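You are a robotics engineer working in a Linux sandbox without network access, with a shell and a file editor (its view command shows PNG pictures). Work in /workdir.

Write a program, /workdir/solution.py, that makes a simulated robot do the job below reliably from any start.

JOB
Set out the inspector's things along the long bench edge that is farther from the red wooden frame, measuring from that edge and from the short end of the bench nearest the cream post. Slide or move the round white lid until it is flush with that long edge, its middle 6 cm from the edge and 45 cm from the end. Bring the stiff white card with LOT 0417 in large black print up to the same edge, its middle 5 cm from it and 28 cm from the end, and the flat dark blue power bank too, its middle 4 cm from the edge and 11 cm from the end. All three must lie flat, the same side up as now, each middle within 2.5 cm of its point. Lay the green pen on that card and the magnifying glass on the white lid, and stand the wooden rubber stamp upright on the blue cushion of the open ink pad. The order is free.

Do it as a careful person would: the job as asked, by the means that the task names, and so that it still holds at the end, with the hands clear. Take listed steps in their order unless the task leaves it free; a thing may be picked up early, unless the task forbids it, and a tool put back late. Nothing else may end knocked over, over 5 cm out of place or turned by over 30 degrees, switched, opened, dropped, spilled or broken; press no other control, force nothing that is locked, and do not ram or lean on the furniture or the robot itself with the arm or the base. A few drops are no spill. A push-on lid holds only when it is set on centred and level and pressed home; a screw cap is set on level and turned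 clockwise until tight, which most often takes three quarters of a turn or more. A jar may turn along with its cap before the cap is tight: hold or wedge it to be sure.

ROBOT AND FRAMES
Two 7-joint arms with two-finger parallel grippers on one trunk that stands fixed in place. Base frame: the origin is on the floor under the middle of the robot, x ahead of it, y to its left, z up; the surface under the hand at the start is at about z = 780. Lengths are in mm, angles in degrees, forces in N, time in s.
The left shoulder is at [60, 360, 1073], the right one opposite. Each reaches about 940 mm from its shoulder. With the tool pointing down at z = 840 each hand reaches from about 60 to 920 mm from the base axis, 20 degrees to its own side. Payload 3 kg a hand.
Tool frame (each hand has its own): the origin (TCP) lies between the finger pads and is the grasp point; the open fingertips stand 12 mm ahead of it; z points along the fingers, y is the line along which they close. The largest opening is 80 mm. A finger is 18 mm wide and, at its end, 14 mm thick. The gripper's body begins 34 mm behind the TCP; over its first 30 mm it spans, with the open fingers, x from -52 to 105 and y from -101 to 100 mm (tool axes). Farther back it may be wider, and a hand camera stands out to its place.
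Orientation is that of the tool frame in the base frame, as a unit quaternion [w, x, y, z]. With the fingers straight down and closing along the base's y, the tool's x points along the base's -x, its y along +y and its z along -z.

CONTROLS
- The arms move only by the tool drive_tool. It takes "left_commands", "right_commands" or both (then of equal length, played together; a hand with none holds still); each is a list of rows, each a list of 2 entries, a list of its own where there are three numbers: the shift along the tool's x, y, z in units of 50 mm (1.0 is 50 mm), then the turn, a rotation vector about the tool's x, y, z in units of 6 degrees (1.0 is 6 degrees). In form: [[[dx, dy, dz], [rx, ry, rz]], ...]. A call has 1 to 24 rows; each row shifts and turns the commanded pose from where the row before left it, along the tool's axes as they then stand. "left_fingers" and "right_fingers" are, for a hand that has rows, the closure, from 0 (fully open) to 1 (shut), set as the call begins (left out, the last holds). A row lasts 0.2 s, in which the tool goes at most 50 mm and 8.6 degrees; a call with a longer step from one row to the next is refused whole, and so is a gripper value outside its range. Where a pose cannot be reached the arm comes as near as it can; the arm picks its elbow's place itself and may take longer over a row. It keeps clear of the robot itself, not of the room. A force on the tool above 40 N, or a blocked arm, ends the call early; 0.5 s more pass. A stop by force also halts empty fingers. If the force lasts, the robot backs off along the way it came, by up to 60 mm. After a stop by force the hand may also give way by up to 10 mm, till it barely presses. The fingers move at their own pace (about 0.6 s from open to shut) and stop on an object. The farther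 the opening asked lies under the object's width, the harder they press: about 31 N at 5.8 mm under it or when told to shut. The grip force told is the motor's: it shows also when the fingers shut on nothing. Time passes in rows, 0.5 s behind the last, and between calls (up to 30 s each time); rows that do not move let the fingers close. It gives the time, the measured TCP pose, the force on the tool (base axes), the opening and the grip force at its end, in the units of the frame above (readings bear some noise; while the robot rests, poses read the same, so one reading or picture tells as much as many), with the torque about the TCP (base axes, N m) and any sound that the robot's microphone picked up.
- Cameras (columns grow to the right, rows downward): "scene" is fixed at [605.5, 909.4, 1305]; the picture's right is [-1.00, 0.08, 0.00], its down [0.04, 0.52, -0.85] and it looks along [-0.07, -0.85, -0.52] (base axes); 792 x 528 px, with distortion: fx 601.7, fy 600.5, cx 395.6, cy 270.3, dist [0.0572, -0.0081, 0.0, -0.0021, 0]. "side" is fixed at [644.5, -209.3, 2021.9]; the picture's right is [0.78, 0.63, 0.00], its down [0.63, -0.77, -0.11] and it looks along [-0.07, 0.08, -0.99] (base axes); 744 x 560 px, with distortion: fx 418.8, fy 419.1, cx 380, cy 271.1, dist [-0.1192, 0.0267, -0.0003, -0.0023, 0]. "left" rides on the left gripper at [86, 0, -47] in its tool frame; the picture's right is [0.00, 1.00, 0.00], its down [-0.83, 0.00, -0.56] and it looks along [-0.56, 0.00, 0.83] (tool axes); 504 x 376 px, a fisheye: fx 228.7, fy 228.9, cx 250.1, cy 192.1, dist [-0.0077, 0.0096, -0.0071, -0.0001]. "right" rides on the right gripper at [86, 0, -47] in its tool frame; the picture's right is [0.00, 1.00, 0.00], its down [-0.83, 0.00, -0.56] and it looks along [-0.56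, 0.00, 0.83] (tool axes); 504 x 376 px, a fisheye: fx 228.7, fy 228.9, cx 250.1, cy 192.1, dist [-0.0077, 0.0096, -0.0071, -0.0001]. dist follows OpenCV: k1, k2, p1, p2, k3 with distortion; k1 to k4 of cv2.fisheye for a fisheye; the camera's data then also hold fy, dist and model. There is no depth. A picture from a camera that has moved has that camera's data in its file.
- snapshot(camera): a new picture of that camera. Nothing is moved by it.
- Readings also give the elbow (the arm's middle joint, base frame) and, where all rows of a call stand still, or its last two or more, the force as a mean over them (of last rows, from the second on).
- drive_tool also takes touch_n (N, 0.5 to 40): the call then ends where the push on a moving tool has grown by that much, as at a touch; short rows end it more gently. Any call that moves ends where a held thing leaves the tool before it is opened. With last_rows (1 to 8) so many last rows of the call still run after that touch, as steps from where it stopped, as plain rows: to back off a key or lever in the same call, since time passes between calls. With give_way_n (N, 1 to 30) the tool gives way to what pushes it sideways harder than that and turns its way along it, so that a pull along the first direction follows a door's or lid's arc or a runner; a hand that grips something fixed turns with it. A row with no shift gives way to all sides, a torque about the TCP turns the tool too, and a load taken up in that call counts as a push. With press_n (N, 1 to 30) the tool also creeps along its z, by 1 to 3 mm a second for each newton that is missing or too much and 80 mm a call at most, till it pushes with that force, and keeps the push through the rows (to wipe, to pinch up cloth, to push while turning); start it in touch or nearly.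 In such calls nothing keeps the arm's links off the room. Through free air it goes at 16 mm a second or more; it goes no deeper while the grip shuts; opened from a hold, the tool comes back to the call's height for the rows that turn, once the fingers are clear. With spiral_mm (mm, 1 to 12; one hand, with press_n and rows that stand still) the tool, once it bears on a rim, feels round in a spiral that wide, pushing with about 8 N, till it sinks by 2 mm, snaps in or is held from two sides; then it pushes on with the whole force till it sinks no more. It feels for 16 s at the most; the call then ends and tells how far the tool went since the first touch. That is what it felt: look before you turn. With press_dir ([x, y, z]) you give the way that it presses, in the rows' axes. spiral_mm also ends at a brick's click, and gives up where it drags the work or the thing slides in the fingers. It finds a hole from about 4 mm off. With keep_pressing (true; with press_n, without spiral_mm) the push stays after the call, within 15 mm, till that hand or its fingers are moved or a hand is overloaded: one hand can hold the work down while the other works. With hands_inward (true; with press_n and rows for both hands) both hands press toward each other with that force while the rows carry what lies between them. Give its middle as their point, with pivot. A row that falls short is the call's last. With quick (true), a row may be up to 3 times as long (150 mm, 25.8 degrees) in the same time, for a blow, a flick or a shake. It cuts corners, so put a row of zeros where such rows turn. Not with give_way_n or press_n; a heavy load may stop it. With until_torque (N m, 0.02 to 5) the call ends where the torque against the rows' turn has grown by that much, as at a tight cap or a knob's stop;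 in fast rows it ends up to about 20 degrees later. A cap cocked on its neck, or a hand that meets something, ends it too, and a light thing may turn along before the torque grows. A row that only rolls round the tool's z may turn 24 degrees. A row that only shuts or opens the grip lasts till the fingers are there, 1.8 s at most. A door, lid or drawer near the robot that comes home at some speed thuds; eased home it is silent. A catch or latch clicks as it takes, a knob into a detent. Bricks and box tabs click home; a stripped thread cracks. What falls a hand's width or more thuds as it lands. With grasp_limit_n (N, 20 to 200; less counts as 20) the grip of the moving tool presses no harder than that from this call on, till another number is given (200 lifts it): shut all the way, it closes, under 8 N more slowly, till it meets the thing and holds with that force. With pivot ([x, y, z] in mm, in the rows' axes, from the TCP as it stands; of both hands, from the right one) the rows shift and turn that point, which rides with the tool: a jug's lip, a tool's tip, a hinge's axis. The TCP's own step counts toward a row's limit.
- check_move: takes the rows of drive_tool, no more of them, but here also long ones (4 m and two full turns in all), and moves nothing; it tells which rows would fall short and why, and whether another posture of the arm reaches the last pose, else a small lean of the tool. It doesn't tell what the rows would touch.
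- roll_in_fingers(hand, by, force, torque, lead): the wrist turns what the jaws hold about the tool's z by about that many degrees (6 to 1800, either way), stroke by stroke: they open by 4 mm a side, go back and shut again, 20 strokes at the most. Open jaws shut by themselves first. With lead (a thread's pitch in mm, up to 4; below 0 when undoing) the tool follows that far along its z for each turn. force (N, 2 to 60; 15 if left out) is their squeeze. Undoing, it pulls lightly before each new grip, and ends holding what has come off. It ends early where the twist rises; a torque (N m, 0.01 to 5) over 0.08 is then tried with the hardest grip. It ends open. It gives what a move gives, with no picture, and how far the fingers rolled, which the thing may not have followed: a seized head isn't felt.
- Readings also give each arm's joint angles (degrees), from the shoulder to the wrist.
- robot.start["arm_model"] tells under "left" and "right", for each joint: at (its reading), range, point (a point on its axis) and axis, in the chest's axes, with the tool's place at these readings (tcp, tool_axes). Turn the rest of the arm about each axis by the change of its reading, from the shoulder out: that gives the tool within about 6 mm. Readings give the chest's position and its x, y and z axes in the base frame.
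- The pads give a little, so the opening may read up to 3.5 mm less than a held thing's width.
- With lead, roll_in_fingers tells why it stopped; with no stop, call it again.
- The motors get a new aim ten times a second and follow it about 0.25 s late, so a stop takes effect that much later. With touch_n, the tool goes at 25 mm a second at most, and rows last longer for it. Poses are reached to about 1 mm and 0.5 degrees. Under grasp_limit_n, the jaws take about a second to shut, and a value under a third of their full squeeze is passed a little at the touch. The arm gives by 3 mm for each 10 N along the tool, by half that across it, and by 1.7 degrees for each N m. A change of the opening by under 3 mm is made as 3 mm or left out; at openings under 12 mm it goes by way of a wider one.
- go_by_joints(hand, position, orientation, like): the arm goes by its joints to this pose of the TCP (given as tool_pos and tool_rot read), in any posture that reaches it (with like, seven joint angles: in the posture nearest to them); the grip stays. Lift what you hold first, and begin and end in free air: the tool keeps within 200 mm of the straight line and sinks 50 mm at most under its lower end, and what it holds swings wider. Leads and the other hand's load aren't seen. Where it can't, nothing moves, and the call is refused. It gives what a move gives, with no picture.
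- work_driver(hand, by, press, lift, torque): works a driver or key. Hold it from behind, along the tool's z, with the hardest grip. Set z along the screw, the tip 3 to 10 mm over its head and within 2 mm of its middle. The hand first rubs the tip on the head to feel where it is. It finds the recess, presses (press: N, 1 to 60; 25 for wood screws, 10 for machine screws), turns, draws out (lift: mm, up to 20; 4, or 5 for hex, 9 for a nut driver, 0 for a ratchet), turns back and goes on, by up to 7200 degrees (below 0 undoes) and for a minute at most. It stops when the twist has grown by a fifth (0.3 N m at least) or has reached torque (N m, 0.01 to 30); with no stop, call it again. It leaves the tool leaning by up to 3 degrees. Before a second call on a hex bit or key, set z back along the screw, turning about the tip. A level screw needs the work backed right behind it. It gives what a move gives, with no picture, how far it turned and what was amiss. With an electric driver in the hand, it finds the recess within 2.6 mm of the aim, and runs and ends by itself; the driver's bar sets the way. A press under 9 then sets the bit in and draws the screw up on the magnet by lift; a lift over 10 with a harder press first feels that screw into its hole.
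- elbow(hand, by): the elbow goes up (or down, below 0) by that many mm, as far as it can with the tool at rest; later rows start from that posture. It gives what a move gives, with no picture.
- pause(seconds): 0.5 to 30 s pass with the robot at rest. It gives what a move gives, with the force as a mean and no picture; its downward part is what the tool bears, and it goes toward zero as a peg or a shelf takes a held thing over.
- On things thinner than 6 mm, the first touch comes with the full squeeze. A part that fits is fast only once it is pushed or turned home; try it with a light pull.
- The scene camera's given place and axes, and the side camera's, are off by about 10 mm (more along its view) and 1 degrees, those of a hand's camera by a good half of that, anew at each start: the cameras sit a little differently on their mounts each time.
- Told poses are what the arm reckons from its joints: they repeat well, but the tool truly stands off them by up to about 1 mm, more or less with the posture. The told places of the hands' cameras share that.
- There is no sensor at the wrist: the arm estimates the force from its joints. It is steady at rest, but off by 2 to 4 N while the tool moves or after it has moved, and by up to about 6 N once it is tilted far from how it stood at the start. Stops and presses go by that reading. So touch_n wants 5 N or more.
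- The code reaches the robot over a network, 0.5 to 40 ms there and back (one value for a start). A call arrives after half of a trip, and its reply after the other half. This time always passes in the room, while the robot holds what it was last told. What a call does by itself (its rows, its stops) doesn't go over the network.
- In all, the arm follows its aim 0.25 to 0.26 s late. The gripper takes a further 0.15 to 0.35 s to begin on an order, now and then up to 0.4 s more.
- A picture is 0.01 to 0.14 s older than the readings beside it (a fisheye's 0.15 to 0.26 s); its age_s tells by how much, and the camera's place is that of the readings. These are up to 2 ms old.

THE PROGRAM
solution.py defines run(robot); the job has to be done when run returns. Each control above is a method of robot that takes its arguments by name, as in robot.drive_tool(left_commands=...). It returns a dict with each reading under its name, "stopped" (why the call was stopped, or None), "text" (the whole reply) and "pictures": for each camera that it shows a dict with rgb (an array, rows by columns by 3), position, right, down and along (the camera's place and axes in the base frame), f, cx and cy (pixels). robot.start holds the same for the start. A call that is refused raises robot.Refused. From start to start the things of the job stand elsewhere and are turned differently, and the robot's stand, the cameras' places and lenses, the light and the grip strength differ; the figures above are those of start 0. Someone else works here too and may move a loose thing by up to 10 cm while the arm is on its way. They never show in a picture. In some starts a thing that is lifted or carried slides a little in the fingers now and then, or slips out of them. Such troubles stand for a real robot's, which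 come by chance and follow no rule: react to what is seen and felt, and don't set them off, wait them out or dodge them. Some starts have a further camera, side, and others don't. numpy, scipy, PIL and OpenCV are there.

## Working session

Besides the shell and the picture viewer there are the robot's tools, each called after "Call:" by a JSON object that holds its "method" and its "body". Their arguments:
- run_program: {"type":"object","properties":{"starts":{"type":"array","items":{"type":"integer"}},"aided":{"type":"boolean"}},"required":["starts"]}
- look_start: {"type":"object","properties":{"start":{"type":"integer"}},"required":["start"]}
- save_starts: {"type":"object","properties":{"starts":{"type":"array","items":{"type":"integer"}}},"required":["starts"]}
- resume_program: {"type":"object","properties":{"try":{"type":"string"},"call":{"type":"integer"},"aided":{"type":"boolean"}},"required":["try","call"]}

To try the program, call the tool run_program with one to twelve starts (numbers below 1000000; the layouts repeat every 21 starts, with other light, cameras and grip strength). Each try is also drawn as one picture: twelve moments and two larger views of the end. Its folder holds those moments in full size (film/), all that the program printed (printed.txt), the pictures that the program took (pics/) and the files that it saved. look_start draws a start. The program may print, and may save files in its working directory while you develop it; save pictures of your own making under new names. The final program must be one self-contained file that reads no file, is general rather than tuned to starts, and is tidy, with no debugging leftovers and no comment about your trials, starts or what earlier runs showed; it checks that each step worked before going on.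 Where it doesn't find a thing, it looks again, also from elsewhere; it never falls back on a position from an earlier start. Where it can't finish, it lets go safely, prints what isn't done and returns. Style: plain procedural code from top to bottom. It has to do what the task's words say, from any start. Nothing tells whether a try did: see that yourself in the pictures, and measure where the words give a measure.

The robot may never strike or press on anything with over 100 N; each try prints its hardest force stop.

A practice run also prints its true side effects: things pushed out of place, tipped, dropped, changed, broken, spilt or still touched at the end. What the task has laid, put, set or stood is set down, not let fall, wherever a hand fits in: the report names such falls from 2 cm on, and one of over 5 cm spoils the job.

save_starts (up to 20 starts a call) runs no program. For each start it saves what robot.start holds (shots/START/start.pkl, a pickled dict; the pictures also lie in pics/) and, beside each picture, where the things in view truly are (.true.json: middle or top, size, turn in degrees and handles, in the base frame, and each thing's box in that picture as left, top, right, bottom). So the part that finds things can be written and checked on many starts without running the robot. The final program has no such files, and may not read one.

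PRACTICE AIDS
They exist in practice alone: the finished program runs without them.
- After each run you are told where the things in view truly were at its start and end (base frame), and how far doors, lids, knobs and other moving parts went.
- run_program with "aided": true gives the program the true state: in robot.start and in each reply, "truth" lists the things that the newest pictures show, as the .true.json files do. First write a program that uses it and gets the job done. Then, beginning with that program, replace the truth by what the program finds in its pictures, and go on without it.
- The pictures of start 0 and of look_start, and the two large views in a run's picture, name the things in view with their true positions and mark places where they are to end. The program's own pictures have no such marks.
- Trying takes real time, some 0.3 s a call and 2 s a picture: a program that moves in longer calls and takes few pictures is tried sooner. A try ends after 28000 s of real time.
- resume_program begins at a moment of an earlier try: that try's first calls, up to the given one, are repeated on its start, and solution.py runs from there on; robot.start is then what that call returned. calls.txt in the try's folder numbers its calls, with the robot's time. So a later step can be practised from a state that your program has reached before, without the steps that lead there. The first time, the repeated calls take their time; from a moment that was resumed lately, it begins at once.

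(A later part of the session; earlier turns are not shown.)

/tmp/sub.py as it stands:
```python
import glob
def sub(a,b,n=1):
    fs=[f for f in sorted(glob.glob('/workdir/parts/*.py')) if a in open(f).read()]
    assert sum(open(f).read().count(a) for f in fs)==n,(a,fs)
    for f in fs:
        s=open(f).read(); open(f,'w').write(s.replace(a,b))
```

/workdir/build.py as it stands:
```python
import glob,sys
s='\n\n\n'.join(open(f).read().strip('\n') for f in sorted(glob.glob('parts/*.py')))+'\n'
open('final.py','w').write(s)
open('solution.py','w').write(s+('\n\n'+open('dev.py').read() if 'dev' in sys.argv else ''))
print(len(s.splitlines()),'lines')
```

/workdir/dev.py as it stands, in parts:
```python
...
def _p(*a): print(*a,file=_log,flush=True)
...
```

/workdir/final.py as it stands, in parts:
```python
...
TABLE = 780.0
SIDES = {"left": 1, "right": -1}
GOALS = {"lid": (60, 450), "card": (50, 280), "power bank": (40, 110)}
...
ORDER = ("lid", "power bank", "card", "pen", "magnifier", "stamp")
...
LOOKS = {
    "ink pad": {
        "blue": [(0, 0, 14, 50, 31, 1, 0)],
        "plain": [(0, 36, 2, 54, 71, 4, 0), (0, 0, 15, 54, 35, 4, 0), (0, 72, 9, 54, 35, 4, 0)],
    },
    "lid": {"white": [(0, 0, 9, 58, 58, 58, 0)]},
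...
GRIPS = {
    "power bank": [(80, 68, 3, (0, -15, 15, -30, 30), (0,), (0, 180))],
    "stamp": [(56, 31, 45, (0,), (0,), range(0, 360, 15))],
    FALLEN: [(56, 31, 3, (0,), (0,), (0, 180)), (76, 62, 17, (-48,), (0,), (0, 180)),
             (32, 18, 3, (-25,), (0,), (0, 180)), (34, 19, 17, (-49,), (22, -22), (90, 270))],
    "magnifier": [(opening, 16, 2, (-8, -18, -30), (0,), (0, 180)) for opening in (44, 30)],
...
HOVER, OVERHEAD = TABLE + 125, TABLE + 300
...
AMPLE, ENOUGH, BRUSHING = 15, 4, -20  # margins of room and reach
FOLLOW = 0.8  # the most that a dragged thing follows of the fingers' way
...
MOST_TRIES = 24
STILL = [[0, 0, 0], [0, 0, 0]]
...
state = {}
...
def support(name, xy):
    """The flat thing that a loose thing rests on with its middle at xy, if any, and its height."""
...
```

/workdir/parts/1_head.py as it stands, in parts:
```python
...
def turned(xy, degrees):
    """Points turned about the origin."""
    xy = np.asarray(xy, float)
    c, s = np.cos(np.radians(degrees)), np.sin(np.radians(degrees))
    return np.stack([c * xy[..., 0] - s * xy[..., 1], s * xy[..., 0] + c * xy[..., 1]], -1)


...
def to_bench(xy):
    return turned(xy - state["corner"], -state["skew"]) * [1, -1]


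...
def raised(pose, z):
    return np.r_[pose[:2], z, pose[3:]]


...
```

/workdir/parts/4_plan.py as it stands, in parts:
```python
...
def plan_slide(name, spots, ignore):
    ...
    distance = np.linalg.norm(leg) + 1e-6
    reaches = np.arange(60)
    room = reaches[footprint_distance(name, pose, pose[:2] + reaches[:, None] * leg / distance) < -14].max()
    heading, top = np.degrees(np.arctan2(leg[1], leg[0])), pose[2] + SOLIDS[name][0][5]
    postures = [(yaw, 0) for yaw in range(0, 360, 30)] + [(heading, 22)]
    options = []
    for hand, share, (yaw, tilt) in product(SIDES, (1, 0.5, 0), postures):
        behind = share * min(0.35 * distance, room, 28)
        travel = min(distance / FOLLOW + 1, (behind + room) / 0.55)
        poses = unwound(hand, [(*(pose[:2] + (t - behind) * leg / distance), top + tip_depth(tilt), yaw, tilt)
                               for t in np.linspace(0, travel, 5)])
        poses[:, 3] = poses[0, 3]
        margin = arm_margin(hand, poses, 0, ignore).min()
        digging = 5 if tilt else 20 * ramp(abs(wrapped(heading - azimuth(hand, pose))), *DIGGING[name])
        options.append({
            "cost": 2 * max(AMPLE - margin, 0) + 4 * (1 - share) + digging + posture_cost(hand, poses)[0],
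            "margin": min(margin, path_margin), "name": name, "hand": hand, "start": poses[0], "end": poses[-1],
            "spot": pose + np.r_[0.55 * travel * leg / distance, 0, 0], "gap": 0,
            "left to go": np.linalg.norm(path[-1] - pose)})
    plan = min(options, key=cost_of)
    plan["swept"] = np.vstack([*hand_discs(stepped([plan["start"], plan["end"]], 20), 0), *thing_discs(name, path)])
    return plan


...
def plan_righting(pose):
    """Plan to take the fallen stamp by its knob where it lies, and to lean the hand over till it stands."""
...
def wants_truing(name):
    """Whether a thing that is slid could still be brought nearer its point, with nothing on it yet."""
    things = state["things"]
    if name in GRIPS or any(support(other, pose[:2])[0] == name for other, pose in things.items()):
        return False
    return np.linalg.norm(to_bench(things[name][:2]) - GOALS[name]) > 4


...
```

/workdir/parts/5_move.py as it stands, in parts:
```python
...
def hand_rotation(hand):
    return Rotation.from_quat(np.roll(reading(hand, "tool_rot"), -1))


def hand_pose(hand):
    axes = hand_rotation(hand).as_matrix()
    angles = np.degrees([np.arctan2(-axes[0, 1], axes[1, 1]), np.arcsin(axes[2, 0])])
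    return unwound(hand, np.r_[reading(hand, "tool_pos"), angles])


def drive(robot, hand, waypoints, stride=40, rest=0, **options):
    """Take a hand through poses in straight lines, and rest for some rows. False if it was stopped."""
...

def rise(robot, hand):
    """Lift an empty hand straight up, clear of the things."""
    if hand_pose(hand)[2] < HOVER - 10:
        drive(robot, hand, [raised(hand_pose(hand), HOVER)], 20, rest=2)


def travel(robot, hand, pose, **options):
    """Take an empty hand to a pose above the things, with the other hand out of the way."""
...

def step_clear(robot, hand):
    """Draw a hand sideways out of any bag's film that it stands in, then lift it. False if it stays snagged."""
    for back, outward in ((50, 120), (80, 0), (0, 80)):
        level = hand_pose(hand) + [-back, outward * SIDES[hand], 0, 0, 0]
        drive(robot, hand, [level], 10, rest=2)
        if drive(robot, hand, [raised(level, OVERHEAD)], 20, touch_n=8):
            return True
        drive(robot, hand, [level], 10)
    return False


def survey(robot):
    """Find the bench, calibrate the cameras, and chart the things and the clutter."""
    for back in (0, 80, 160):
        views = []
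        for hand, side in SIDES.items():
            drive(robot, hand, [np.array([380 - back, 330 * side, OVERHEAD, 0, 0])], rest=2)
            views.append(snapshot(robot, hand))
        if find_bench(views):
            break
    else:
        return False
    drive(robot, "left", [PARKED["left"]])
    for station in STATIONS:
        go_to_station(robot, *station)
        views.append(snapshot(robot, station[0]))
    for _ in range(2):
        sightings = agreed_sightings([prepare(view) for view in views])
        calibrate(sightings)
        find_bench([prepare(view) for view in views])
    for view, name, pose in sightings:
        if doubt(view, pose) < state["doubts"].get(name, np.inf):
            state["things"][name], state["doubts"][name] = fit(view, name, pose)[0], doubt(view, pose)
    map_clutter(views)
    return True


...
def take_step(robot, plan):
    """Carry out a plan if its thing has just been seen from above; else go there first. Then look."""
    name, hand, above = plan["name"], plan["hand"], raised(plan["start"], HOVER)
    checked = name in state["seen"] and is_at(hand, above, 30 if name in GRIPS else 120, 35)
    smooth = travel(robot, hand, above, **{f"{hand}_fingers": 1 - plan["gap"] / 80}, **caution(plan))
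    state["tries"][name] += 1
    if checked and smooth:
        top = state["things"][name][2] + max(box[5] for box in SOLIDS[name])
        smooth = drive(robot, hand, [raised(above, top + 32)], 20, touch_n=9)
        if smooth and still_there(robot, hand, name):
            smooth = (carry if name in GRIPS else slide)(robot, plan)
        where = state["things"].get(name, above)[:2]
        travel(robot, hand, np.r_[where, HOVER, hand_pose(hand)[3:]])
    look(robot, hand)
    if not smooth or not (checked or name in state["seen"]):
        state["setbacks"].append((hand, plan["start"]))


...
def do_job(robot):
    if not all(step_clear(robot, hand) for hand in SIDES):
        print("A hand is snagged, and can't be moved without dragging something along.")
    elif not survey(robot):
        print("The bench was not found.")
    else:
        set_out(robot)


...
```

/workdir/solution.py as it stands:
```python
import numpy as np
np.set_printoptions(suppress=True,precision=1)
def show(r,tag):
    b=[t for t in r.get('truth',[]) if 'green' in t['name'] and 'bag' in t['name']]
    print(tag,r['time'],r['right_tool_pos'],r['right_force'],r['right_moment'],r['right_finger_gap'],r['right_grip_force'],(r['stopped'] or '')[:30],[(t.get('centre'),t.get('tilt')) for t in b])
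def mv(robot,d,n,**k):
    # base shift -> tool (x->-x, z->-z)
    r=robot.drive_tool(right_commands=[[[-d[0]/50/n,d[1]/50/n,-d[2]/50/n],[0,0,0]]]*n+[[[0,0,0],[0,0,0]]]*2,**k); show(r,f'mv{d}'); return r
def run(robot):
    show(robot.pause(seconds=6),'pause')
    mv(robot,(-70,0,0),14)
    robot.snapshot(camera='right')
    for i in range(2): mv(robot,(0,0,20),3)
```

View /workdir/m.png

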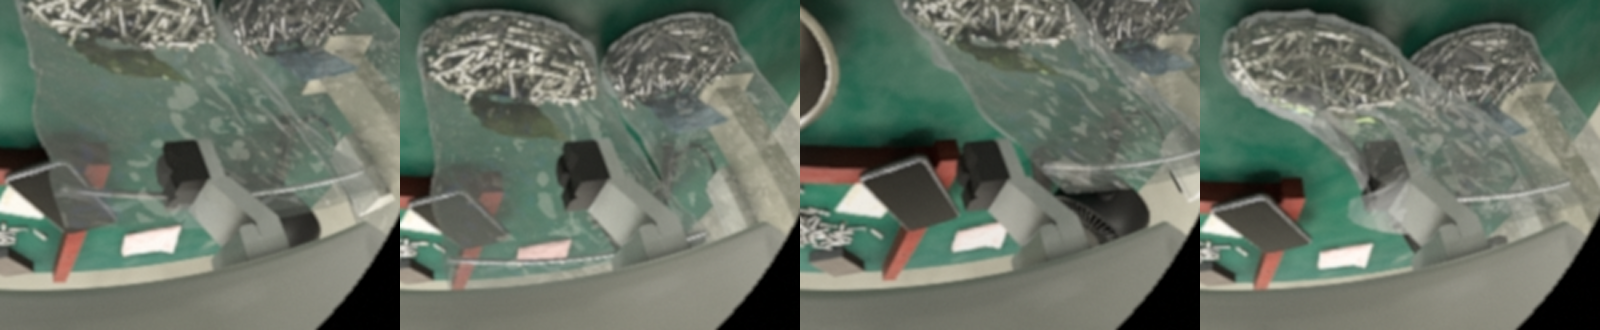

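```bash
cd /workdir && cat > /tmp/e.py <<'E'
from sub import sub
s=open('/workdir/parts/5_move.py').read()
old=s[s.index('def step_clear'):s.index('def survey')]
sub(old,'''def step_clear(robot):
    """Draw both hands level, away from the bags' film, then lift them. False if something hangs on one."""
    shifts = {hand: hand_rotation(hand).inv().apply([-5, 5 * side, 0]) / 50 for hand, side in SIDES.items()}
    state["readings"] = robot.drive_tool(
        **{f"{hand}_commands": [[shift.tolist(), STILL[1]]] * 14 + [STILL] * 2 for hand, shift in shifts.items()})
    for hand in SIDES:
        level = hand_pose(hand)
        for _ in range(3):
            if drive(robot, hand, [raised(level, OVERHEAD)], 20, touch_n=8):
                break
            drive(robot, hand, [level, level + [40, 0, 0, 0, 0], level], 10)
        else:
            return False
    return True


''')
sub('''    if not all(step_clear(robot, hand) for hand in SIDES):
''','''    if not step_clear(robot):
''')
sub('''def rise(robot, hand):
''','''def hover(pose):
    """The pose above a working pose from which the fingers don't hide the thing from the hand's camera."""
    ahead = (HOVER - TABLE) * np.tan(np.radians(max(pose[4], 0)))
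    return np.r_[pose[:2] + turned((ahead, 0), pose[3]), HOVER, pose[3:]]


def rise(robot, hand):
''')
sub('''plan["hand"], raised(plan["start"], HOVER)
''','''plan["hand"], hover(plan["start"])
''')
sub('''[raised(above, top + 32)], 20, touch_n=9)''','''[raised(plan["start"], top + 32)], 20, touch_n=9)''')
sub('''        where = state["things"].get(name, above)[:2]
        travel(robot, hand, np.r_[where, HOVER, hand_pose(hand)[3:]])
''','''        where = state["things"].get(name, plan["start"])[:2]
        travel(robot, hand, hover(np.r_[where, hand_pose(hand)[2:]]))
''')
sub('''    if name in GRIPS or any(support(other, pose[:2])[0] == name for other, pose in things.items()):
        return False
    return np.linalg.norm(to_bench(things[name][:2]) - GOALS[name]) > 4
''','''    if name in GRIPS or any(support(other, pose[:2])[0] == name for other, pose in things.items()):
        return False
    return np.linalg.norm(to_bench(things[name][:2]) - GOALS[name]) > 4 and state["tries"][name] < MOST_TRIES / 2
''')
sub('''travel = min(distance / FOLLOW + 1, (behind + room) / 0.55)''','''length = min(distance / FOLLOW + 2, (behind + room) / 0.55)''')
sub('''np.linspace(0, travel, 5)''','''np.linspace(0, length, 5)''')
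sub('''0.55 * travel * leg''','''0.55 * length * leg''')
E
cd /tmp && python3 e.py && cd /workdir && cat > outward.py <<'E'

_set_out=set_out
def set_out(robot):
    global ORDER
    order=ORDER; ORDER=('lid','card','power bank')
    GOALS.update({'lid':(30,440),'card':(25,265)}); _set_out(robot)
    _p('==== second',state['tries']); state['tries']=dict.fromkeys(LOOKS,0); ORDER=order
    GOALS.update({'lid':(60,450),'card':(50,280)}); _set_out(robot)
E
python3 build.py dev && cat outward.py >> solution.py; grep -h "^PLAN" runs/02[015]_*/dev.txt | grep -oE "from \[[^]]*\] \[[^]]*\]" | sed -E 's/.* +(-?[0-9.]+) *\]$/\1/' | sort | uniq -c
```

```text
1206 lines
      4 -14.
     58 -20.
      6 -8.
    658 0.
      2 24.
```

Call:
{"method": "run_program", "body": {"starts": [95,84,85], "aided": true}}

```text
start 95: the program ran to its end; ended at 541 s after 282 calls; force stops 0; side effects: none; picture: runs/036_start95/film.png
truly, at the start (base frame, mm): lid middle [550.0, 90.0, 785.0], turned 90.0 degrees; bare bench strip top [480.0, -120.0, 780.0], turned 90.0 degrees; inspection card middle [408.0, 389.0, 780.0], turned 90.0 degrees; power bank middle [540.0, 429.0, 787.0], turned 90.0 degrees; pen middle [363.0, -121.0, 785.0], turned -89.0 degrees; magnifying glass middle [466.0, -241.0, 789.0], turned -92.0 degrees; rubber stamp middle [615.0, -347.0, 819.0], turned -81.0 degrees; ink pad top [490.0, -42.0, 794.0], turned -94.0 degrees; green-slip bag middle [673.0, -52.0, 892.0]; steel bowl middle [730.0, -260.0, 809.0], turned 90.0 degrees; rejected pin middle [716.0, -260.0, 788.0], turned 84.0 degrees; rejected pin middle [730.0, -258.0, 788.0], turned -85.0 degrees; ink pad middle [526.0, -45.0, 788.0], turned -94.0 degrees; rejected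 pin middle [744.0, -263.0, 788.0], turned 98.0 degrees; blue-slip bag middle [685.0, 111.0, 910.0], turned 90.0 degrees; black phone middle [951.0, -84.0, 811.0], turned 29.0 degrees
truly, at the end (base frame, mm): lid middle [407.0, 55.0, 785.0], turned 92.0 degrees; bare bench strip top [480.0, -120.0, 780.0], turned 90.0 degrees; inspection card middle [397.0, 226.0, 780.0], turned 91.0 degrees; power bank middle [388.0, 389.0, 787.0], turned 89.0 degrees; pen middle [395.0, 226.0, 786.0], turned -89.0 degrees; magnifying glass middle [412.0, 63.0, 798.0], turned -105.0 degrees; rubber stamp middle [488.0, -42.0, 833.0], turned -99.0 degrees; ink pad top [490.0, -42.0, 794.0], turned -94.0 degrees; stud bag middle [467.0, -897.0, 880.0], turned 90.0 degrees; collar bag middle [667.0, -699.0, 815.0], turned 90.0 degrees; blue rag middle [679.0, -721.0, 813.0], its own corners [[742.0, -817.0, 783.0], [767.0, -658.0, 781.0], [630.0, -631.0, 796.0], [592.0, -778.0, 782.0]], 68% lying open
All six things are set out.
calls 282 time 540.6 tries [0, 6, 2, 0, 4, 0, 3, 3] searches 0

start 84: the program ran to its end; ended at 658 s after 357 calls; force stops 0; side effects: stamp tipped; picture: runs/036_start84/film.png
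truly, at the start (base frame, mm): lid middle [750.0, 90.0, 785.0], turned 90.0 degrees; bare bench strip top [680.0, -120.0, 780.0], turned 90.0 degrees; inspection card middle [650.0, 262.0, 780.0], turned 90.0 degrees; power bank middle [792.0, 408.0, 787.0], turned 90.0 degrees; pen middle [605.0, -119.0, 785.0], turned -107.0 degrees; magnifying glass middle [644.0, -377.0, 789.0], turned 65.0 degrees; rubber stamp middle [780.0, -305.0, 819.0], turned -44.0 degrees; ink pad top [786.0, -60.0, 794.0], turned 90.0 degrees; ink pad middle [750.0, -60.0, 788.0], turned 90.0 degrees; green-slip bag middle [885.0, -53.0, 895.0], turned 90.0 degrees; rejected pin middle [916.0, -260.0, 788.0], turned 84.0 degrees; steel bowl middle [930.0, -260.0, 809.0], turned 90.0 degrees; rejected pin middle [930.0, -258.0, 788.0], turned -85.0 degrees; rejected pin middle [944.0, -263.0, 788.0], turned 98.0 degrees; large pin bag middle [974.0, -459.0, 910.0], turned 90.0 degrees
truly, at the end (base frame, mm): lid middle [608.0, 48.0, 785.0], turned 90.0 degrees; bare bench strip top [680.0, -120.0, 780.0], turned 90.0 degrees; inspection card middle [598.0, 221.0, 780.0], turned 89.0 degrees; power bank middle [592.0, 389.0, 787.0], turned 89.0 degrees; pen middle [599.0, 223.0, 786.0], turned -92.0 degrees; magnifying glass middle [608.0, 41.0, 798.0], turned 75.0 degrees; rubber stamp middle [719.0, -354.0, 795.0], turned 30.0 degrees; ink pad top [786.0, -60.0, 794.0], turned 90.0 degrees
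truly, parts that move: fan rotor turns from 0 (shut) to 360 (open) degrees: -0 at the start, -0 to -0 on the way, -0 at the end
Not done: stamp
calls 357 time 657.7 tries [0, 7, 3, 0, 2, 24, 2, 2] searches 0

start 85: the program ran to its end; ended at 557 s after 284 calls; force stops 0; side effects: none; picture: runs/036_start85/film.png
truly, at the start (base frame, mm): lid middle [500.0, 90.0, 785.0], turned 90.0 degrees; bare bench strip top [430.0, -120.0, 780.0], turned 90.0 degrees; inspection card middle [406.0, 334.0, 780.0], turned 90.0 degrees; power bank middle [531.0, 325.0, 787.0], turned 90.0 degrees; pen middle [363.0, -109.0, 785.0], turned 60.0 degrees; magnifying glass middle [373.0, -472.0, 789.0], turned -158.0 degrees; rubber stamp middle [495.0, -321.0, 819.0], turned -148.0 degrees; ink pad top [515.0, -70.0, 794.0], turned 170.0 degrees; ink pad middle [509.0, -106.0, 788.0], turned 170.0 degrees; blue-slip bag middle [635.0, 111.0, 910.0], turned 90.0 degrees; green-slip bag middle [635.0, -53.0, 895.0], turned 90.0 degrees; black desk fan plug middle [794.0, 255.0, 915.0], turned 90.0 degrees; steel bowl middle [680.0, -260.0, 809.0], turned 90.0 degrees; rejected pin middle [666.0, -260.0, 788.0], turned 84.0 degrees; rejected pin middle [680.0, -258.0, 788.0], turned -85.0 degrees; rejected pin middle [694.0, -263.0, 788.0], turned 98.0 degrees
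truly, at the end (base frame, mm): lid middle [357.0, 49.0, 785.0], turned 90.0 degrees; bare bench strip top [430.0, -120.0, 780.0], turned 90.0 degrees; inspection card middle [352.0, 219.0, 780.0], turned 89.0 degrees; power bank middle [341.0, 388.0, 787.0], turned 89.0 degrees; pen middle [352.0, 216.0, 786.0], turned 89.0 degrees; magnifying glass middle [359.0, 60.0, 798.0], turned -105.0 degrees; rubber stamp middle [513.0, -71.0, 833.0], turned 174.0 degrees; ink pad top [515.0, -70.0, 794.0], turned 170.0 degrees; stud bag middle [417.0, -897.0, 880.0], turned 90.0 degrees; collar bag middle [617.0, -699.0, 815.0], turned 90.0 degrees; blue rag middle [629.0, -721.0, 813.0], its own corners [[692.0, -817.0, 783.0], [717.0, -658.0, 781.0], [580.0, -631.0, 796.0], [542.0, -778.0, 782.0]], 68% lying open; white rag middle [689.0, -633.0, 796.0], its own corners [[765.0, -576.0, 781.0], [764.0, -577.0, 783.0], [604.0, -609.0, 815.0], [601.0, -610.0, 807.0]], 39% lying open; large pin bag middle [724.0, -459.0, 910.0], turned 90.0 degrees
All six things are set out.
calls 284 time 556.8 tries [0, 9, 2, 0, 2, 0, 2, 2] searches 0
```

```bash
cd /workdir && python3 ev.py 036 | cut -c1-400; for s in 95 84 85; do echo $s; grep -E "^PLAN (lid|card)|====|STOP" runs/036_start$s/dev.txt | cut -c1-70 | awk '{$1=$1};1' | sed -n '/====/,$p' | head -22; done
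```

```text
84 Not done: stamp   657.7   [0, 7, 3, 0, 2, 24, 2, 2]   | TILT stamp 89.0 257:stamp:SLIP TILT stamp 85.0 moved stamp 3mm 0deg TILT stamp 85.0 moved stamp 19mm 82deg TILT stamp 85.0 moved stamp 1mm 0deg TILT stamp 89.0 moved stamp 1mm 0deg 275:fallen:early TILT stamp 89.0 moved stamp 74mm 0deg
85 OK   556.8   [0, 9, 2, 0, 2, 0, 2, 2]   | 
95 OK   540.6   [0, 6, 2, 0, 4, 0, 3, 3]   | look#16 err power bank 7 105:power:SLIP 219:magnifier:SLIP 251:stamp:SLIP
95
==== second {'ink pad': 0, 'lid': 4, 'card': 5, 'power bank': 4, 'stam
PLAN lid left m7.6 c10.1 from [ 21.2 438. ] [24. -9.9 22. ] to [ 59.1
PLAN lid left m7.6 c8.7 from [ 24.3 436.9] [ 24. -12.4 22. ] to [ 59
PLAN lid left m7.6 c8.6 from [ 42.3 440.6] [ 24. -13.7 22. ] to [ 60
PLAN lid left m7.6 c9.2 from [ 52.9 444.6] [24. -3.1 22. ] to [ 61.5
PLAN card right m24.0 c2.0 from [ 17. 259.6] [12.8 60. 0. ] to [ 49
PLAN card right m24.8 c0.0 from [ 21.4 260.4] [12.8 60. 0. ] to [ 49
PLAN lid right m7.1 c3.6 from [ 55.7 442.6] [21.5 90. 0. ] to [ 60.7
PLAN lid right m7.1 c0.4 from [ 58.6 444.8] [21.5 90. 0. ] to [ 60.4
219 t434 r n18 [ 443.4 -105.2 824.7] F [-1.5 -0.2 1.5] gap 0.0
251 t487 r n24 [ 500.2 -233.9 866.4] F [-2.7 -0.4 0.9] gap 0.0
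84
==== second {'ink pad': 0, 'lid': 7, 'card': 3, 'power bank': 2, 'stam
PLAN lid left m29.5 c9.9 from [ 20.7 436.5] [ 24. -19.2 22. ] to [ 5
PLAN lid left m29.5 c8.4 from [ 21.5 437.3] [ 24. -18.5 22. ] to [ 5
PLAN lid left m29.5 c8.5 from [ 31.6 439.4] [ 24. -20.8 22. ] to [ 5
PLAN lid left m29.5 c8.4 from [ 38.6 441.6] [ 24. -21.7 22. ] to [ 6
PLAN lid left m29.5 c8.8 from [ 44.3 446.1] [ 24. -14.3 22. ] to [ 6
PLAN lid left m29.5 c8.6 from [ 51.7 447.2] [ 24. -18.6 22. ] to [ 6
PLAN lid left m29.5 c8.9 from [ 54.3 449. ] [ 24. -10. 22.] to [ 61.6
PLAN card left m24.8 c9.5 from [ 16.1 260. ] [ 15.3 -30.9 22. ] to [
PLAN card left m25.5 c8.5 from [ 17.5 261.2] [ 15.3 -30.4 22. ] to [
PLAN card left m27.0 c8.7 from [ 43.2 276.8] [ 15.3 -25.3 22. ] to [
257 t501 r n18 [ 749.5 -196.3 869.1] F [-1.4 0.6 -1.5] gap 0.0
85
==== second {'ink pad': 0, 'lid': 5, 'card': 6, 'power bank': 2, 'stam
PLAN lid left m35.7 c10.0 from [ 23.8 436.6] [ 24. -20.4 22. ] to [
PLAN lid left m35.7 c8.6 from [ 25.1 436.5] [ 24. -21.3 22. ] to [ 5
PLAN lid left m35.7 c8.5 from [ 35.2 440.5] [ 24. -21. 22.] to [ 60.
PLAN lid left m35.7 c8.8 from [ 36.4 442.6] [ 24. -17.4 22. ] to [ 6
PLAN lid left m35.7 c8.7 from [ 42.5 443.5] [ 24. -20.4 22. ] to [ 6
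PLAN lid left m35.7 c8.7 from [ 46.5 445.7] [ 24. -17.9 22. ] to [ 6
PLAN lid left m35.7 c8.6 from [ 47.2 445.7] [ 24. -18.5 22. ] to [ 6
PLAN lid left m35.7 c8.6 from [ 50. 446.4] [ 24. -19.7 22. ] to [ 6
PLAN lid left m35.7 c8.7 from [ 53.5 447.3] [ 24. -22.8 22. ] to [ 6
PLAN card right m26.8 c2.1 from [ 15.4 260.6] [12.8 60. 0. ] to [ 49
PLAN card right m27.7 c0.1 from [ 15.5 262.3] [12.8 60. 0. ] to [ 49
```

```bash
cd /workdir && sed -n '/ 257 t501/,$p' runs/036_start84/dev.txt | cut -c1-210 | awk '{$1=$1};1' | head -90
```

```text
257 t501 r n18 [ 749.5 -196.3 869.1] F [-1.4 0.6 -1.5] gap 0.0 q7 11.1 STOP stopped in row 9 (right hand): the held thing left the tool; the commanded pose is now the measured one
258 t503 r n3 {'right_fingers': 0.30000000000000004} [ 749.9 -196.1 869. ] F [-0.2 -0.5 -0.7] gap 56.5 q7 11.3
259 t504 r n4 [ 749.7 -196.1 905.4] F [-0.7 1.4 -0.8] gap 56.5 q7 12.1
260 t505 r n3 [ 749.8 -196.1 905.3] F [-0.6 1.4 -1. ] gap 56.5 q7 12.1
look#52 fallen stamp [143.3 783.6] z0 y217 s0.90
PLAN fallen stamp right m40.1 c36.7 from [143.3 783.6] [15. 37.3 0. ] to [150. 800.] [ 15. 120. 0.] spot [150. 800.] 300 ('route', [], 45) 0.6s
262 t511 r n10 {'right_fingers': 0.30000000000000004} [ 692.7 -285.4 904.4] F [-0.7 1.9 0.2] gap 56.5 q7 -35.0
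look#53 fallen stamp [143.7 784.2] z0 y218 s0.91
PLAN fallen stamp right m40.1 c35.2 from [143.7 784.2] [15. 37.8 0. ] to [150. 800.] [ 15. 120. 0.] spot [150. 800.] 300 ('route', [], 45) 0.6s
264 t515 r n3 {'right_fingers': 0.30000000000000004} [ 693.2 -285.3 905.4] F [-0.3 1.5 -0.1] gap 56.5 q7 -35.5
265 t518 r n4 {'touch_n': 9} [ 693.2 -285. 842.7] F [-1.7 0.8 -0.4] gap 56.5 q7 -36.2
close#54 fallen stamp True score 0.86 shift 0.2 true 0.0
267 t520 r n2 {'touch_n': 9} [ 693. -285.8 818.9] F [-3.1 1.1 -0.3] gap 56.5 q7 -37.0
268 t522 r n7 {'touch_n': 9} [ 693.1 -286.3 802.1] F [ 0.1 -0.4 -0.7] gap 56.5 q7 -36.7
269 t524 r n6 {'touch_n': 5} [ 693.6 -284.9 794.8] F [ 0.1 1.8 -0.6] gap 56.5 q7 -36.2
270 t526 r n3 {'right_fingers': 1.0} [ 693.6 -285. 794.7] F [ 0.1 1.7 -0.6] gap 30.0 q7 -36.2
TRUE stamp [ 709. -273. 796. -52. 89.] -> [ 707. -275. 813. -52. 85.]
271 t528 r n4 [ 692.6 -286.1 825.4] F [-1.5 0.7 -0.5] gap 30.0 q7 -36.3
TRUE stamp [ 707. -275. 813. -52. 85.] -> [ 691. -286. 813. 30. 85.]
272 t531 r n13 [ 699.7 -301.3 824.9] F [-1.4 0.4 -2.1] gap 30.0 q7 -111.1
TRUE stamp [ 691. -286. 813. 30. 85.] -> [ 690. -286. 807. 30. 85.]
273 t532 r n2 {'touch_n': 9} [ 699.2 -301.3 819.7] F [-1.2 -0.5 -0.1] gap 30.0 q7 -111.1
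274 t532 r n1 {'touch_n': 9} [ 699.3 -301.3 818.5] F [-1.7 -1. -0.3] gap 30.0 q7 -110.5
TRUE stamp [ 690. -286. 806. 30. 84.] -> [ 691. -286. 795. 30. 89.]
275 t535 r n7 {'touch_n': 9} [ 699.8 -301.6 806.2] F [-1.1 0.4 0.4] gap 30.0 q7 -110.5 TOUCH
276 t536 r n3 {'right_fingers': 0.30000000000000004} [ 699.8 -301.6 806.2] F [-1.2 0.3 -0.6] gap 56.0 q7 -110.5
277 t538 r n7 [ 699.6 -301.8 904.5] F [0. 1.2 0.4] gap 56.0 q7 -111.3
278 t539 r n3 [ 699.9 -300.7 905.6] F [-0.2 1.6 0.2] gap 56.0 q7 -111.3
look#55 fallen stamp [150. 802.1] z0 y300 s0.91
PLAN fallen stamp right m7.8 c16.5 from [150. 802.1] [ 18. -60. 42.] to [150. 802.1] [ 60.1 -60. -43. ] spot [150. 802.1] 300 ('route', [[150.0, 802.0], [150.0, 802.0], [150.0, 802.0], [150.0, 802.0], [150
280 t548 r n24 {'right_fingers': 0.30000000000000004} [ 699.2 -380.4 904.5] F [-0.4 1.7 0. ] gap 56.0 q7 11.1
281 t550 r n10 {'right_fingers': 0.30000000000000004} [ 756.1 -401.4 903.9] F [-1.7 0.2 -0.2] gap 56.0 q7 41.4
look#56 fallen stamp [150.2 801. ] z0 y300 s0.93
PLAN fallen stamp right m7.8 c15.0 from [150.2 801. ] [ 18. -60.1 42. ] to [150.2 801. ] [ 60.1 -60.1 -43. ] spot [150.2 801. ] 300 ('route', [[150.0, 801.0], [150.0, 801.0], [150.0, 801.0], [150.0, 801.0], [
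283 t554 r n3 {'right_fingers': 0.30000000000000004} [ 755.5 -399.8 905.6] F [-1.5 -0.4 -0.5] gap 56.0 q7 42.0
TRUE stamp [ 691. -286. 795. 30. 89.] -> [ 719. -354. 795. 30. 89.]
284 t560 r n7 {'touch_n': 9} [ 699.7 -302.9 842.3] F [-1.6 -1. -0.9] gap 56.0 q7 36.9
close#57 fallen stamp False score 0.70 shift 34.7 true 0.0
286 t562 r n6 [ 699.5 -302.1 905. ] F [ 0.4 -0.7 -1. ] gap 56.0 q7 39.0
287 t565 r n8 [ 756.2 -400.4 904.9] F [-0.3 -1.6 0.1] gap 56.0 q7 42.1
look#58 fallen stamp [179. 868.9] z0 y300 s0.92
PLAN fallen stamp right m7.8 c15.5 from [179. 868.9] [ 18. -60. 42.] to [179. 868.9] [ 60.1 -60. -43. ] spot [179. 868.9] 300 ('route', [[179.0, 869.0], [179.0, 869.0], [179.0, 869.0], [179.0, 869.0], [179
289 t568 r n4 {'right_fingers': 0.30000000000000004} [ 765.5 -423.6 905.8] F [-0.4 -0.3 -0.2] gap 56.0 q7 47.0
290 t569 r n4 {'right_fingers': 0.30000000000000004} [ 764.8 -425. 904.7] F [0.7 1.4 0.7] gap 56.0 q7 46.9
look#59 fallen stamp [178.7 869.4] z0 y300 s0.93
PLAN fallen stamp right m7.8 c19.4 from [178.7 869.4] [ 18. -60.3 42. ] to [178.7 869.4] [ 60.1 -60.3 -43. ] spot [178.7 869.4] 300 ('route', [[179.0, 869.0], [179.0, 869.0], [179.0, 869.0], [179.0, 869.0], [
292 t572 r n4 {'right_fingers': 0.30000000000000004} [ 764.4 -426. 904.7] F [0.9 0.6 0.5] gap 56.0 q7 47.3
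293 t573 r n4 {'right_fingers': 0.30000000000000004} [ 764.2 -427.1 904.9] F [ 0.6 -0.3 1.3] gap 56.0 q7 47.6
look#60 fallen stamp [177.7 869.2] z0 y300 s0.93
PLAN fallen stamp right m7.8 c23.6 from [177.7 869.2] [ 18. -59.9 42. ] to [177.7 869.2] [ 60.1 -59.9 -43. ] spot [177.7 869.2] 300 ('route', [[178.0, 869.0], [178.0, 869.0], [178.0, 869.0], [178.0, 869.0], [
295 t575 r n4 {'right_fingers': 0.30000000000000004} [ 764.4 -428.1 904.5] F [-0.6 0. 0.2] gap 56.0 q7 48.3
296 t576 r n4 {'right_fingers': 0.30000000000000004} [ 764.7 -430. 905.2] F [-0.8 0. -1.1] gap 56.0 q7 49.0
look#61 fallen stamp [178.2 869.4] z0 y300 s0.93
PLAN fallen stamp right m7.8 c27.4 from [178.2 869.4] [ 18. -60.4 42. ] to [178.2 869.4] [ 60.1 -60.4 -43. ] spot [178.2 869.4] 300 ('route', [[178.0, 869.0], [178.0, 869.0], [178.0, 869.0], [178.0, 869.0], [
298 t579 r n4 {'right_fingers': 0.30000000000000004} [ 764.8 -430.7 904.5] F [ 0.4 0.7 -0.8] gap 56.0 q7 49.1
299 t579 r n4 {'right_fingers': 0.30000000000000004} [ 764.2 -432.3 904.6] F [ 0.3 0.9 -1.3] gap 56.0 q7 49.1
look#62 fallen stamp [178.9 869. ] z0 y300 s0.93
PLAN fallen stamp right m7.8 c31.4 from [178.9 869. ] [ 18. -60.2 42. ] to [178.9 869. ] [ 60.1 -60.2 -43. ] spot [178.9 869. ] 300 ('route', [[179.0, 869.0], [179.0, 869.0], [179.0, 869.0], [179.0, 869.0], [
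301 t582 r n4 {'right_fingers': 0.30000000000000004} [ 764.3 -433. 904.9] F [ 0.2 0.9 -1.5] gap 56.0 q7 49.2
302 t584 r n4 {'right_fingers': 0.30000000000000004} [ 764.4 -433.4 904.8] F [ 0. -0.6 -1.6] gap 56.0 q7 49.9
look#63 fallen stamp [177.7 868.9] z0 y299 s0.93
PLAN fallen stamp right m7.8 c35.3 from [177.7 868.9] [ 18. -60.6 42. ] to [177.7 868.9] [ 60.1 -60.6 -43. ] spot [177.7 868.9] 299 ('route', [[178.0, 869.0], [178.0, 869.0], [178.0, 869.0], [178.0, 869.0], [
304 t586 r n3 {'right_fingers': 0.30000000000000004} [ 763.7 -435.6 904.4] F [ 0. 0.3 -1.6] gap 56.0 q7 49.9
305 t587 r n3 {'right_fingers': 0.30000000000000004} [ 763.8 -436.5 904.1] F [ 0.4 -0.3 -1.9] gap 56.0 q7 50.2
look#64 fallen stamp [178.5 869.2] z0 y300 s0.93
PLAN fallen stamp right m7.8 c39.5 from [178.5 869.2] [ 18. -60.2 42. ] to [178.5 869.2] [ 60.1 -60.2 -43. ] spot [178.5 869.2] 300 ('route', [[178.0, 869.0], [178.0, 869.0], [178.0, 869.0], [178.0, 869.0], [
307 t590 r n3 {'right_fingers': 0.30000000000000004} [ 763.6 -437.2 903.9] F [ 0.2 -1.1 -1.8] gap 56.0 q7 50.2
308 t591 r n3 {'right_fingers': 0.30000000000000004} [ 763.4 -438.7 904. ] F [-0.1 -0.9 -1.7] gap 56.0 q7 50.2
look#65 fallen stamp [178.8 869.2] z0 y300 s0.93
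PLAN fallen stamp right m7.8 c43.5 from [178.8 869.2] [ 18. -60. 42.] to [178.8 869.2] [ 60.1 -60. -43. ] spot [178.8 869.2] 300 ('route', [[179.0, 869.0], [179.0, 869.0], [179.0, 869.0], [179.0, 869.0], [179
310 t593 r n3 {'right_fingers': 0.30000000000000004} [ 763.1 -439.4 904.2] F [ 0.1 -0.9 -1.8] gap 56.0 q7 50.2
311 t594 r n3 {'right_fingers': 0.30000000000000004} [ 762.6 -440.8 903.4] F [-0.4 -1.5 -1.3] gap 56.0 q7 50.2
look#66 fallen stamp [178.8 869.2] z0 y300 s0.93
PLAN fallen stamp right m7.8 c47.5 from [178.8 869.2] [ 18. -60.2 42. ] to [178.8 869.2] [ 60.1 -60.2 -43. ] spot [178.8 869.2] 300 ('route', [[179.0, 869.0], [179.0, 869.0], [179.0, 869.0], [179.0, 869.0], [
313 t596 r n3 {'right_fingers': 0.30000000000000004} [ 762.5 -440.7 903.8] F [-0.9 -1.4 -1.3] gap 56.0 q7 50.3
314 t597 r n3 {'right_fingers': 0.30000000000000004} [ 762.2 -442.2 903.9] F [-1.5 -1.6 -0.7] gap 56.0 q7 50.3
look#67 fallen stamp [178.7 869.1] z0 y300 s0.93
PLAN fallen stamp right m7.8 c51.6 from [178.7 869.1] [ 18. -59.9 42. ] to [178.7 869.1] [ 60.1 -59.9 -43. ] spot [178.7 869.1] 300 ('route', [[179.0, 869.0], [179.0, 869.0], [179.0, 869.0], [179.0, 869.0], [
316 t600 r n3 {'right_fingers': 0.30000000000000004} [ 762.3 -442.2 903.9] F [-0.9 -1.6 -1. ] gap 56.0 q7 50.5
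317 t601 r n3 {'right_fingers': 0.30000000000000004} [ 761.9 -443. 903.4] F [-0.4 -1.9 -0.9] gap 56.0 q7 50.4
look#68 fallen stamp [178.8 868.9] z0 y300 s0.93
PLAN fallen stamp right m7.8 c55.5 from [178.8 868.9] [ 18. -60.1 42. ] to [178.8 868.9] [ 60.1 -60.1 -43. ] spot [178.8 868.9] 300 ('route', [[179.0, 869.0], [179.0, 869.0], [179.0, 869.0], [179.0, 869.0], [
319 t604 r n3 {'right_fingers': 0.30000000000000004} [ 762. -443. 903.8] F [-0.4 -1.9 -0.8] gap 56.0 q7 50.4
320 t604 r n3 {'right_fingers': 0.30000000000000004} [ 761.6 -444.2 904.2] F [-1.2 -2.6 -0.4] gap 56.0 q7 50.8
look#69 fallen stamp [178.7 869.2] z0 y300 s0.93
PLAN fallen stamp right m7.8 c59.6 from [178.7 869.2] [ 18. -59.7 42. ] to [178.7 869.2] [ 60.1 -59.7 -43. ] spot [178.7 869.2] 300 ('route', [[179.0, 869.0], [179.0, 869.0], [179.0, 869.0], [179.0, 869.0], [
322 t607 r n3 {'right_fingers': 0.30000000000000004} [ 761.7 -444.3 904. ] F [-1.1 -2.4 -0.3] gap 56.0 q7 50.7
323 t607 r n3 {'right_fingers': 0.30000000000000004} [ 761.4 -445.2 903.6] F [-1.1 -1.7 -0.6] gap 56.0 q7 50.7
look#70 fallen stamp [178.3 869.3] z0 y300 s0.93
PLAN fallen stamp right m7.8 c63.5 from [178.3 869.3] [ 18. -60.1 42. ] to [178.3 869.3] [ 60.1 -60.1 -43. ] spot [178.3 869.3] 300 ('route', [[178.0, 869.0], [178.0, 869.0], [178.0, 869.0], [178.0, 869.0], [
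```

```bash
cd /workdir && cat > /tmp/e.py <<'E'
from sub import sub
sub('''def hover(pose):
    """The pose above a working pose from which the fingers don't hide the thing from the hand's camera."""
    ahead = (HOVER - TABLE) * np.tan(np.radians(max(pose[4], 0)))
''','''def hover(name, pose):
    """The pose above a working pose from which a thing is looked at; trailing fingers mustn't hide it."""
    ahead = 0 if name in GRIPS else (HOVER - TABLE) * np.tan(np.radians(pose[4]))
''')
sub('''    name, hand, above = plan["name"], plan["hand"], hover(plan["start"])
''','''    name, hand = plan["name"], plan["hand"]
    above = hover(name, plan["start"])
''')
sub('''hover(np.r_[where, hand_pose(hand)[2:]])''','''hover(name, np.r_[where, hand_pose(hand)[2:]])''')
sub('''    plan = plan_righting(pose)
    if plan["margin"] >= ENOUGH:
''','''    plan = plan_righting(pose)
    if plan["margin"] >= ENOUGH and plan["cost"] < 28:
''')
E
cd /tmp && python3 e.py && cd /workdir && python3 build.py dev; grep -h "^PLAN fallen.*42. *\]" runs/024*/dev.txt | grep -oE " m[-0-9.]+ c[0-9.]+" | sort -t c -k2 -n | tail -5
```

```text
1207 lines
 m4.3 c57.7
 m4.2 c61.8
 m4.5 c65.5
 m4.5 c69.7
 m4.4 c74.0
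```

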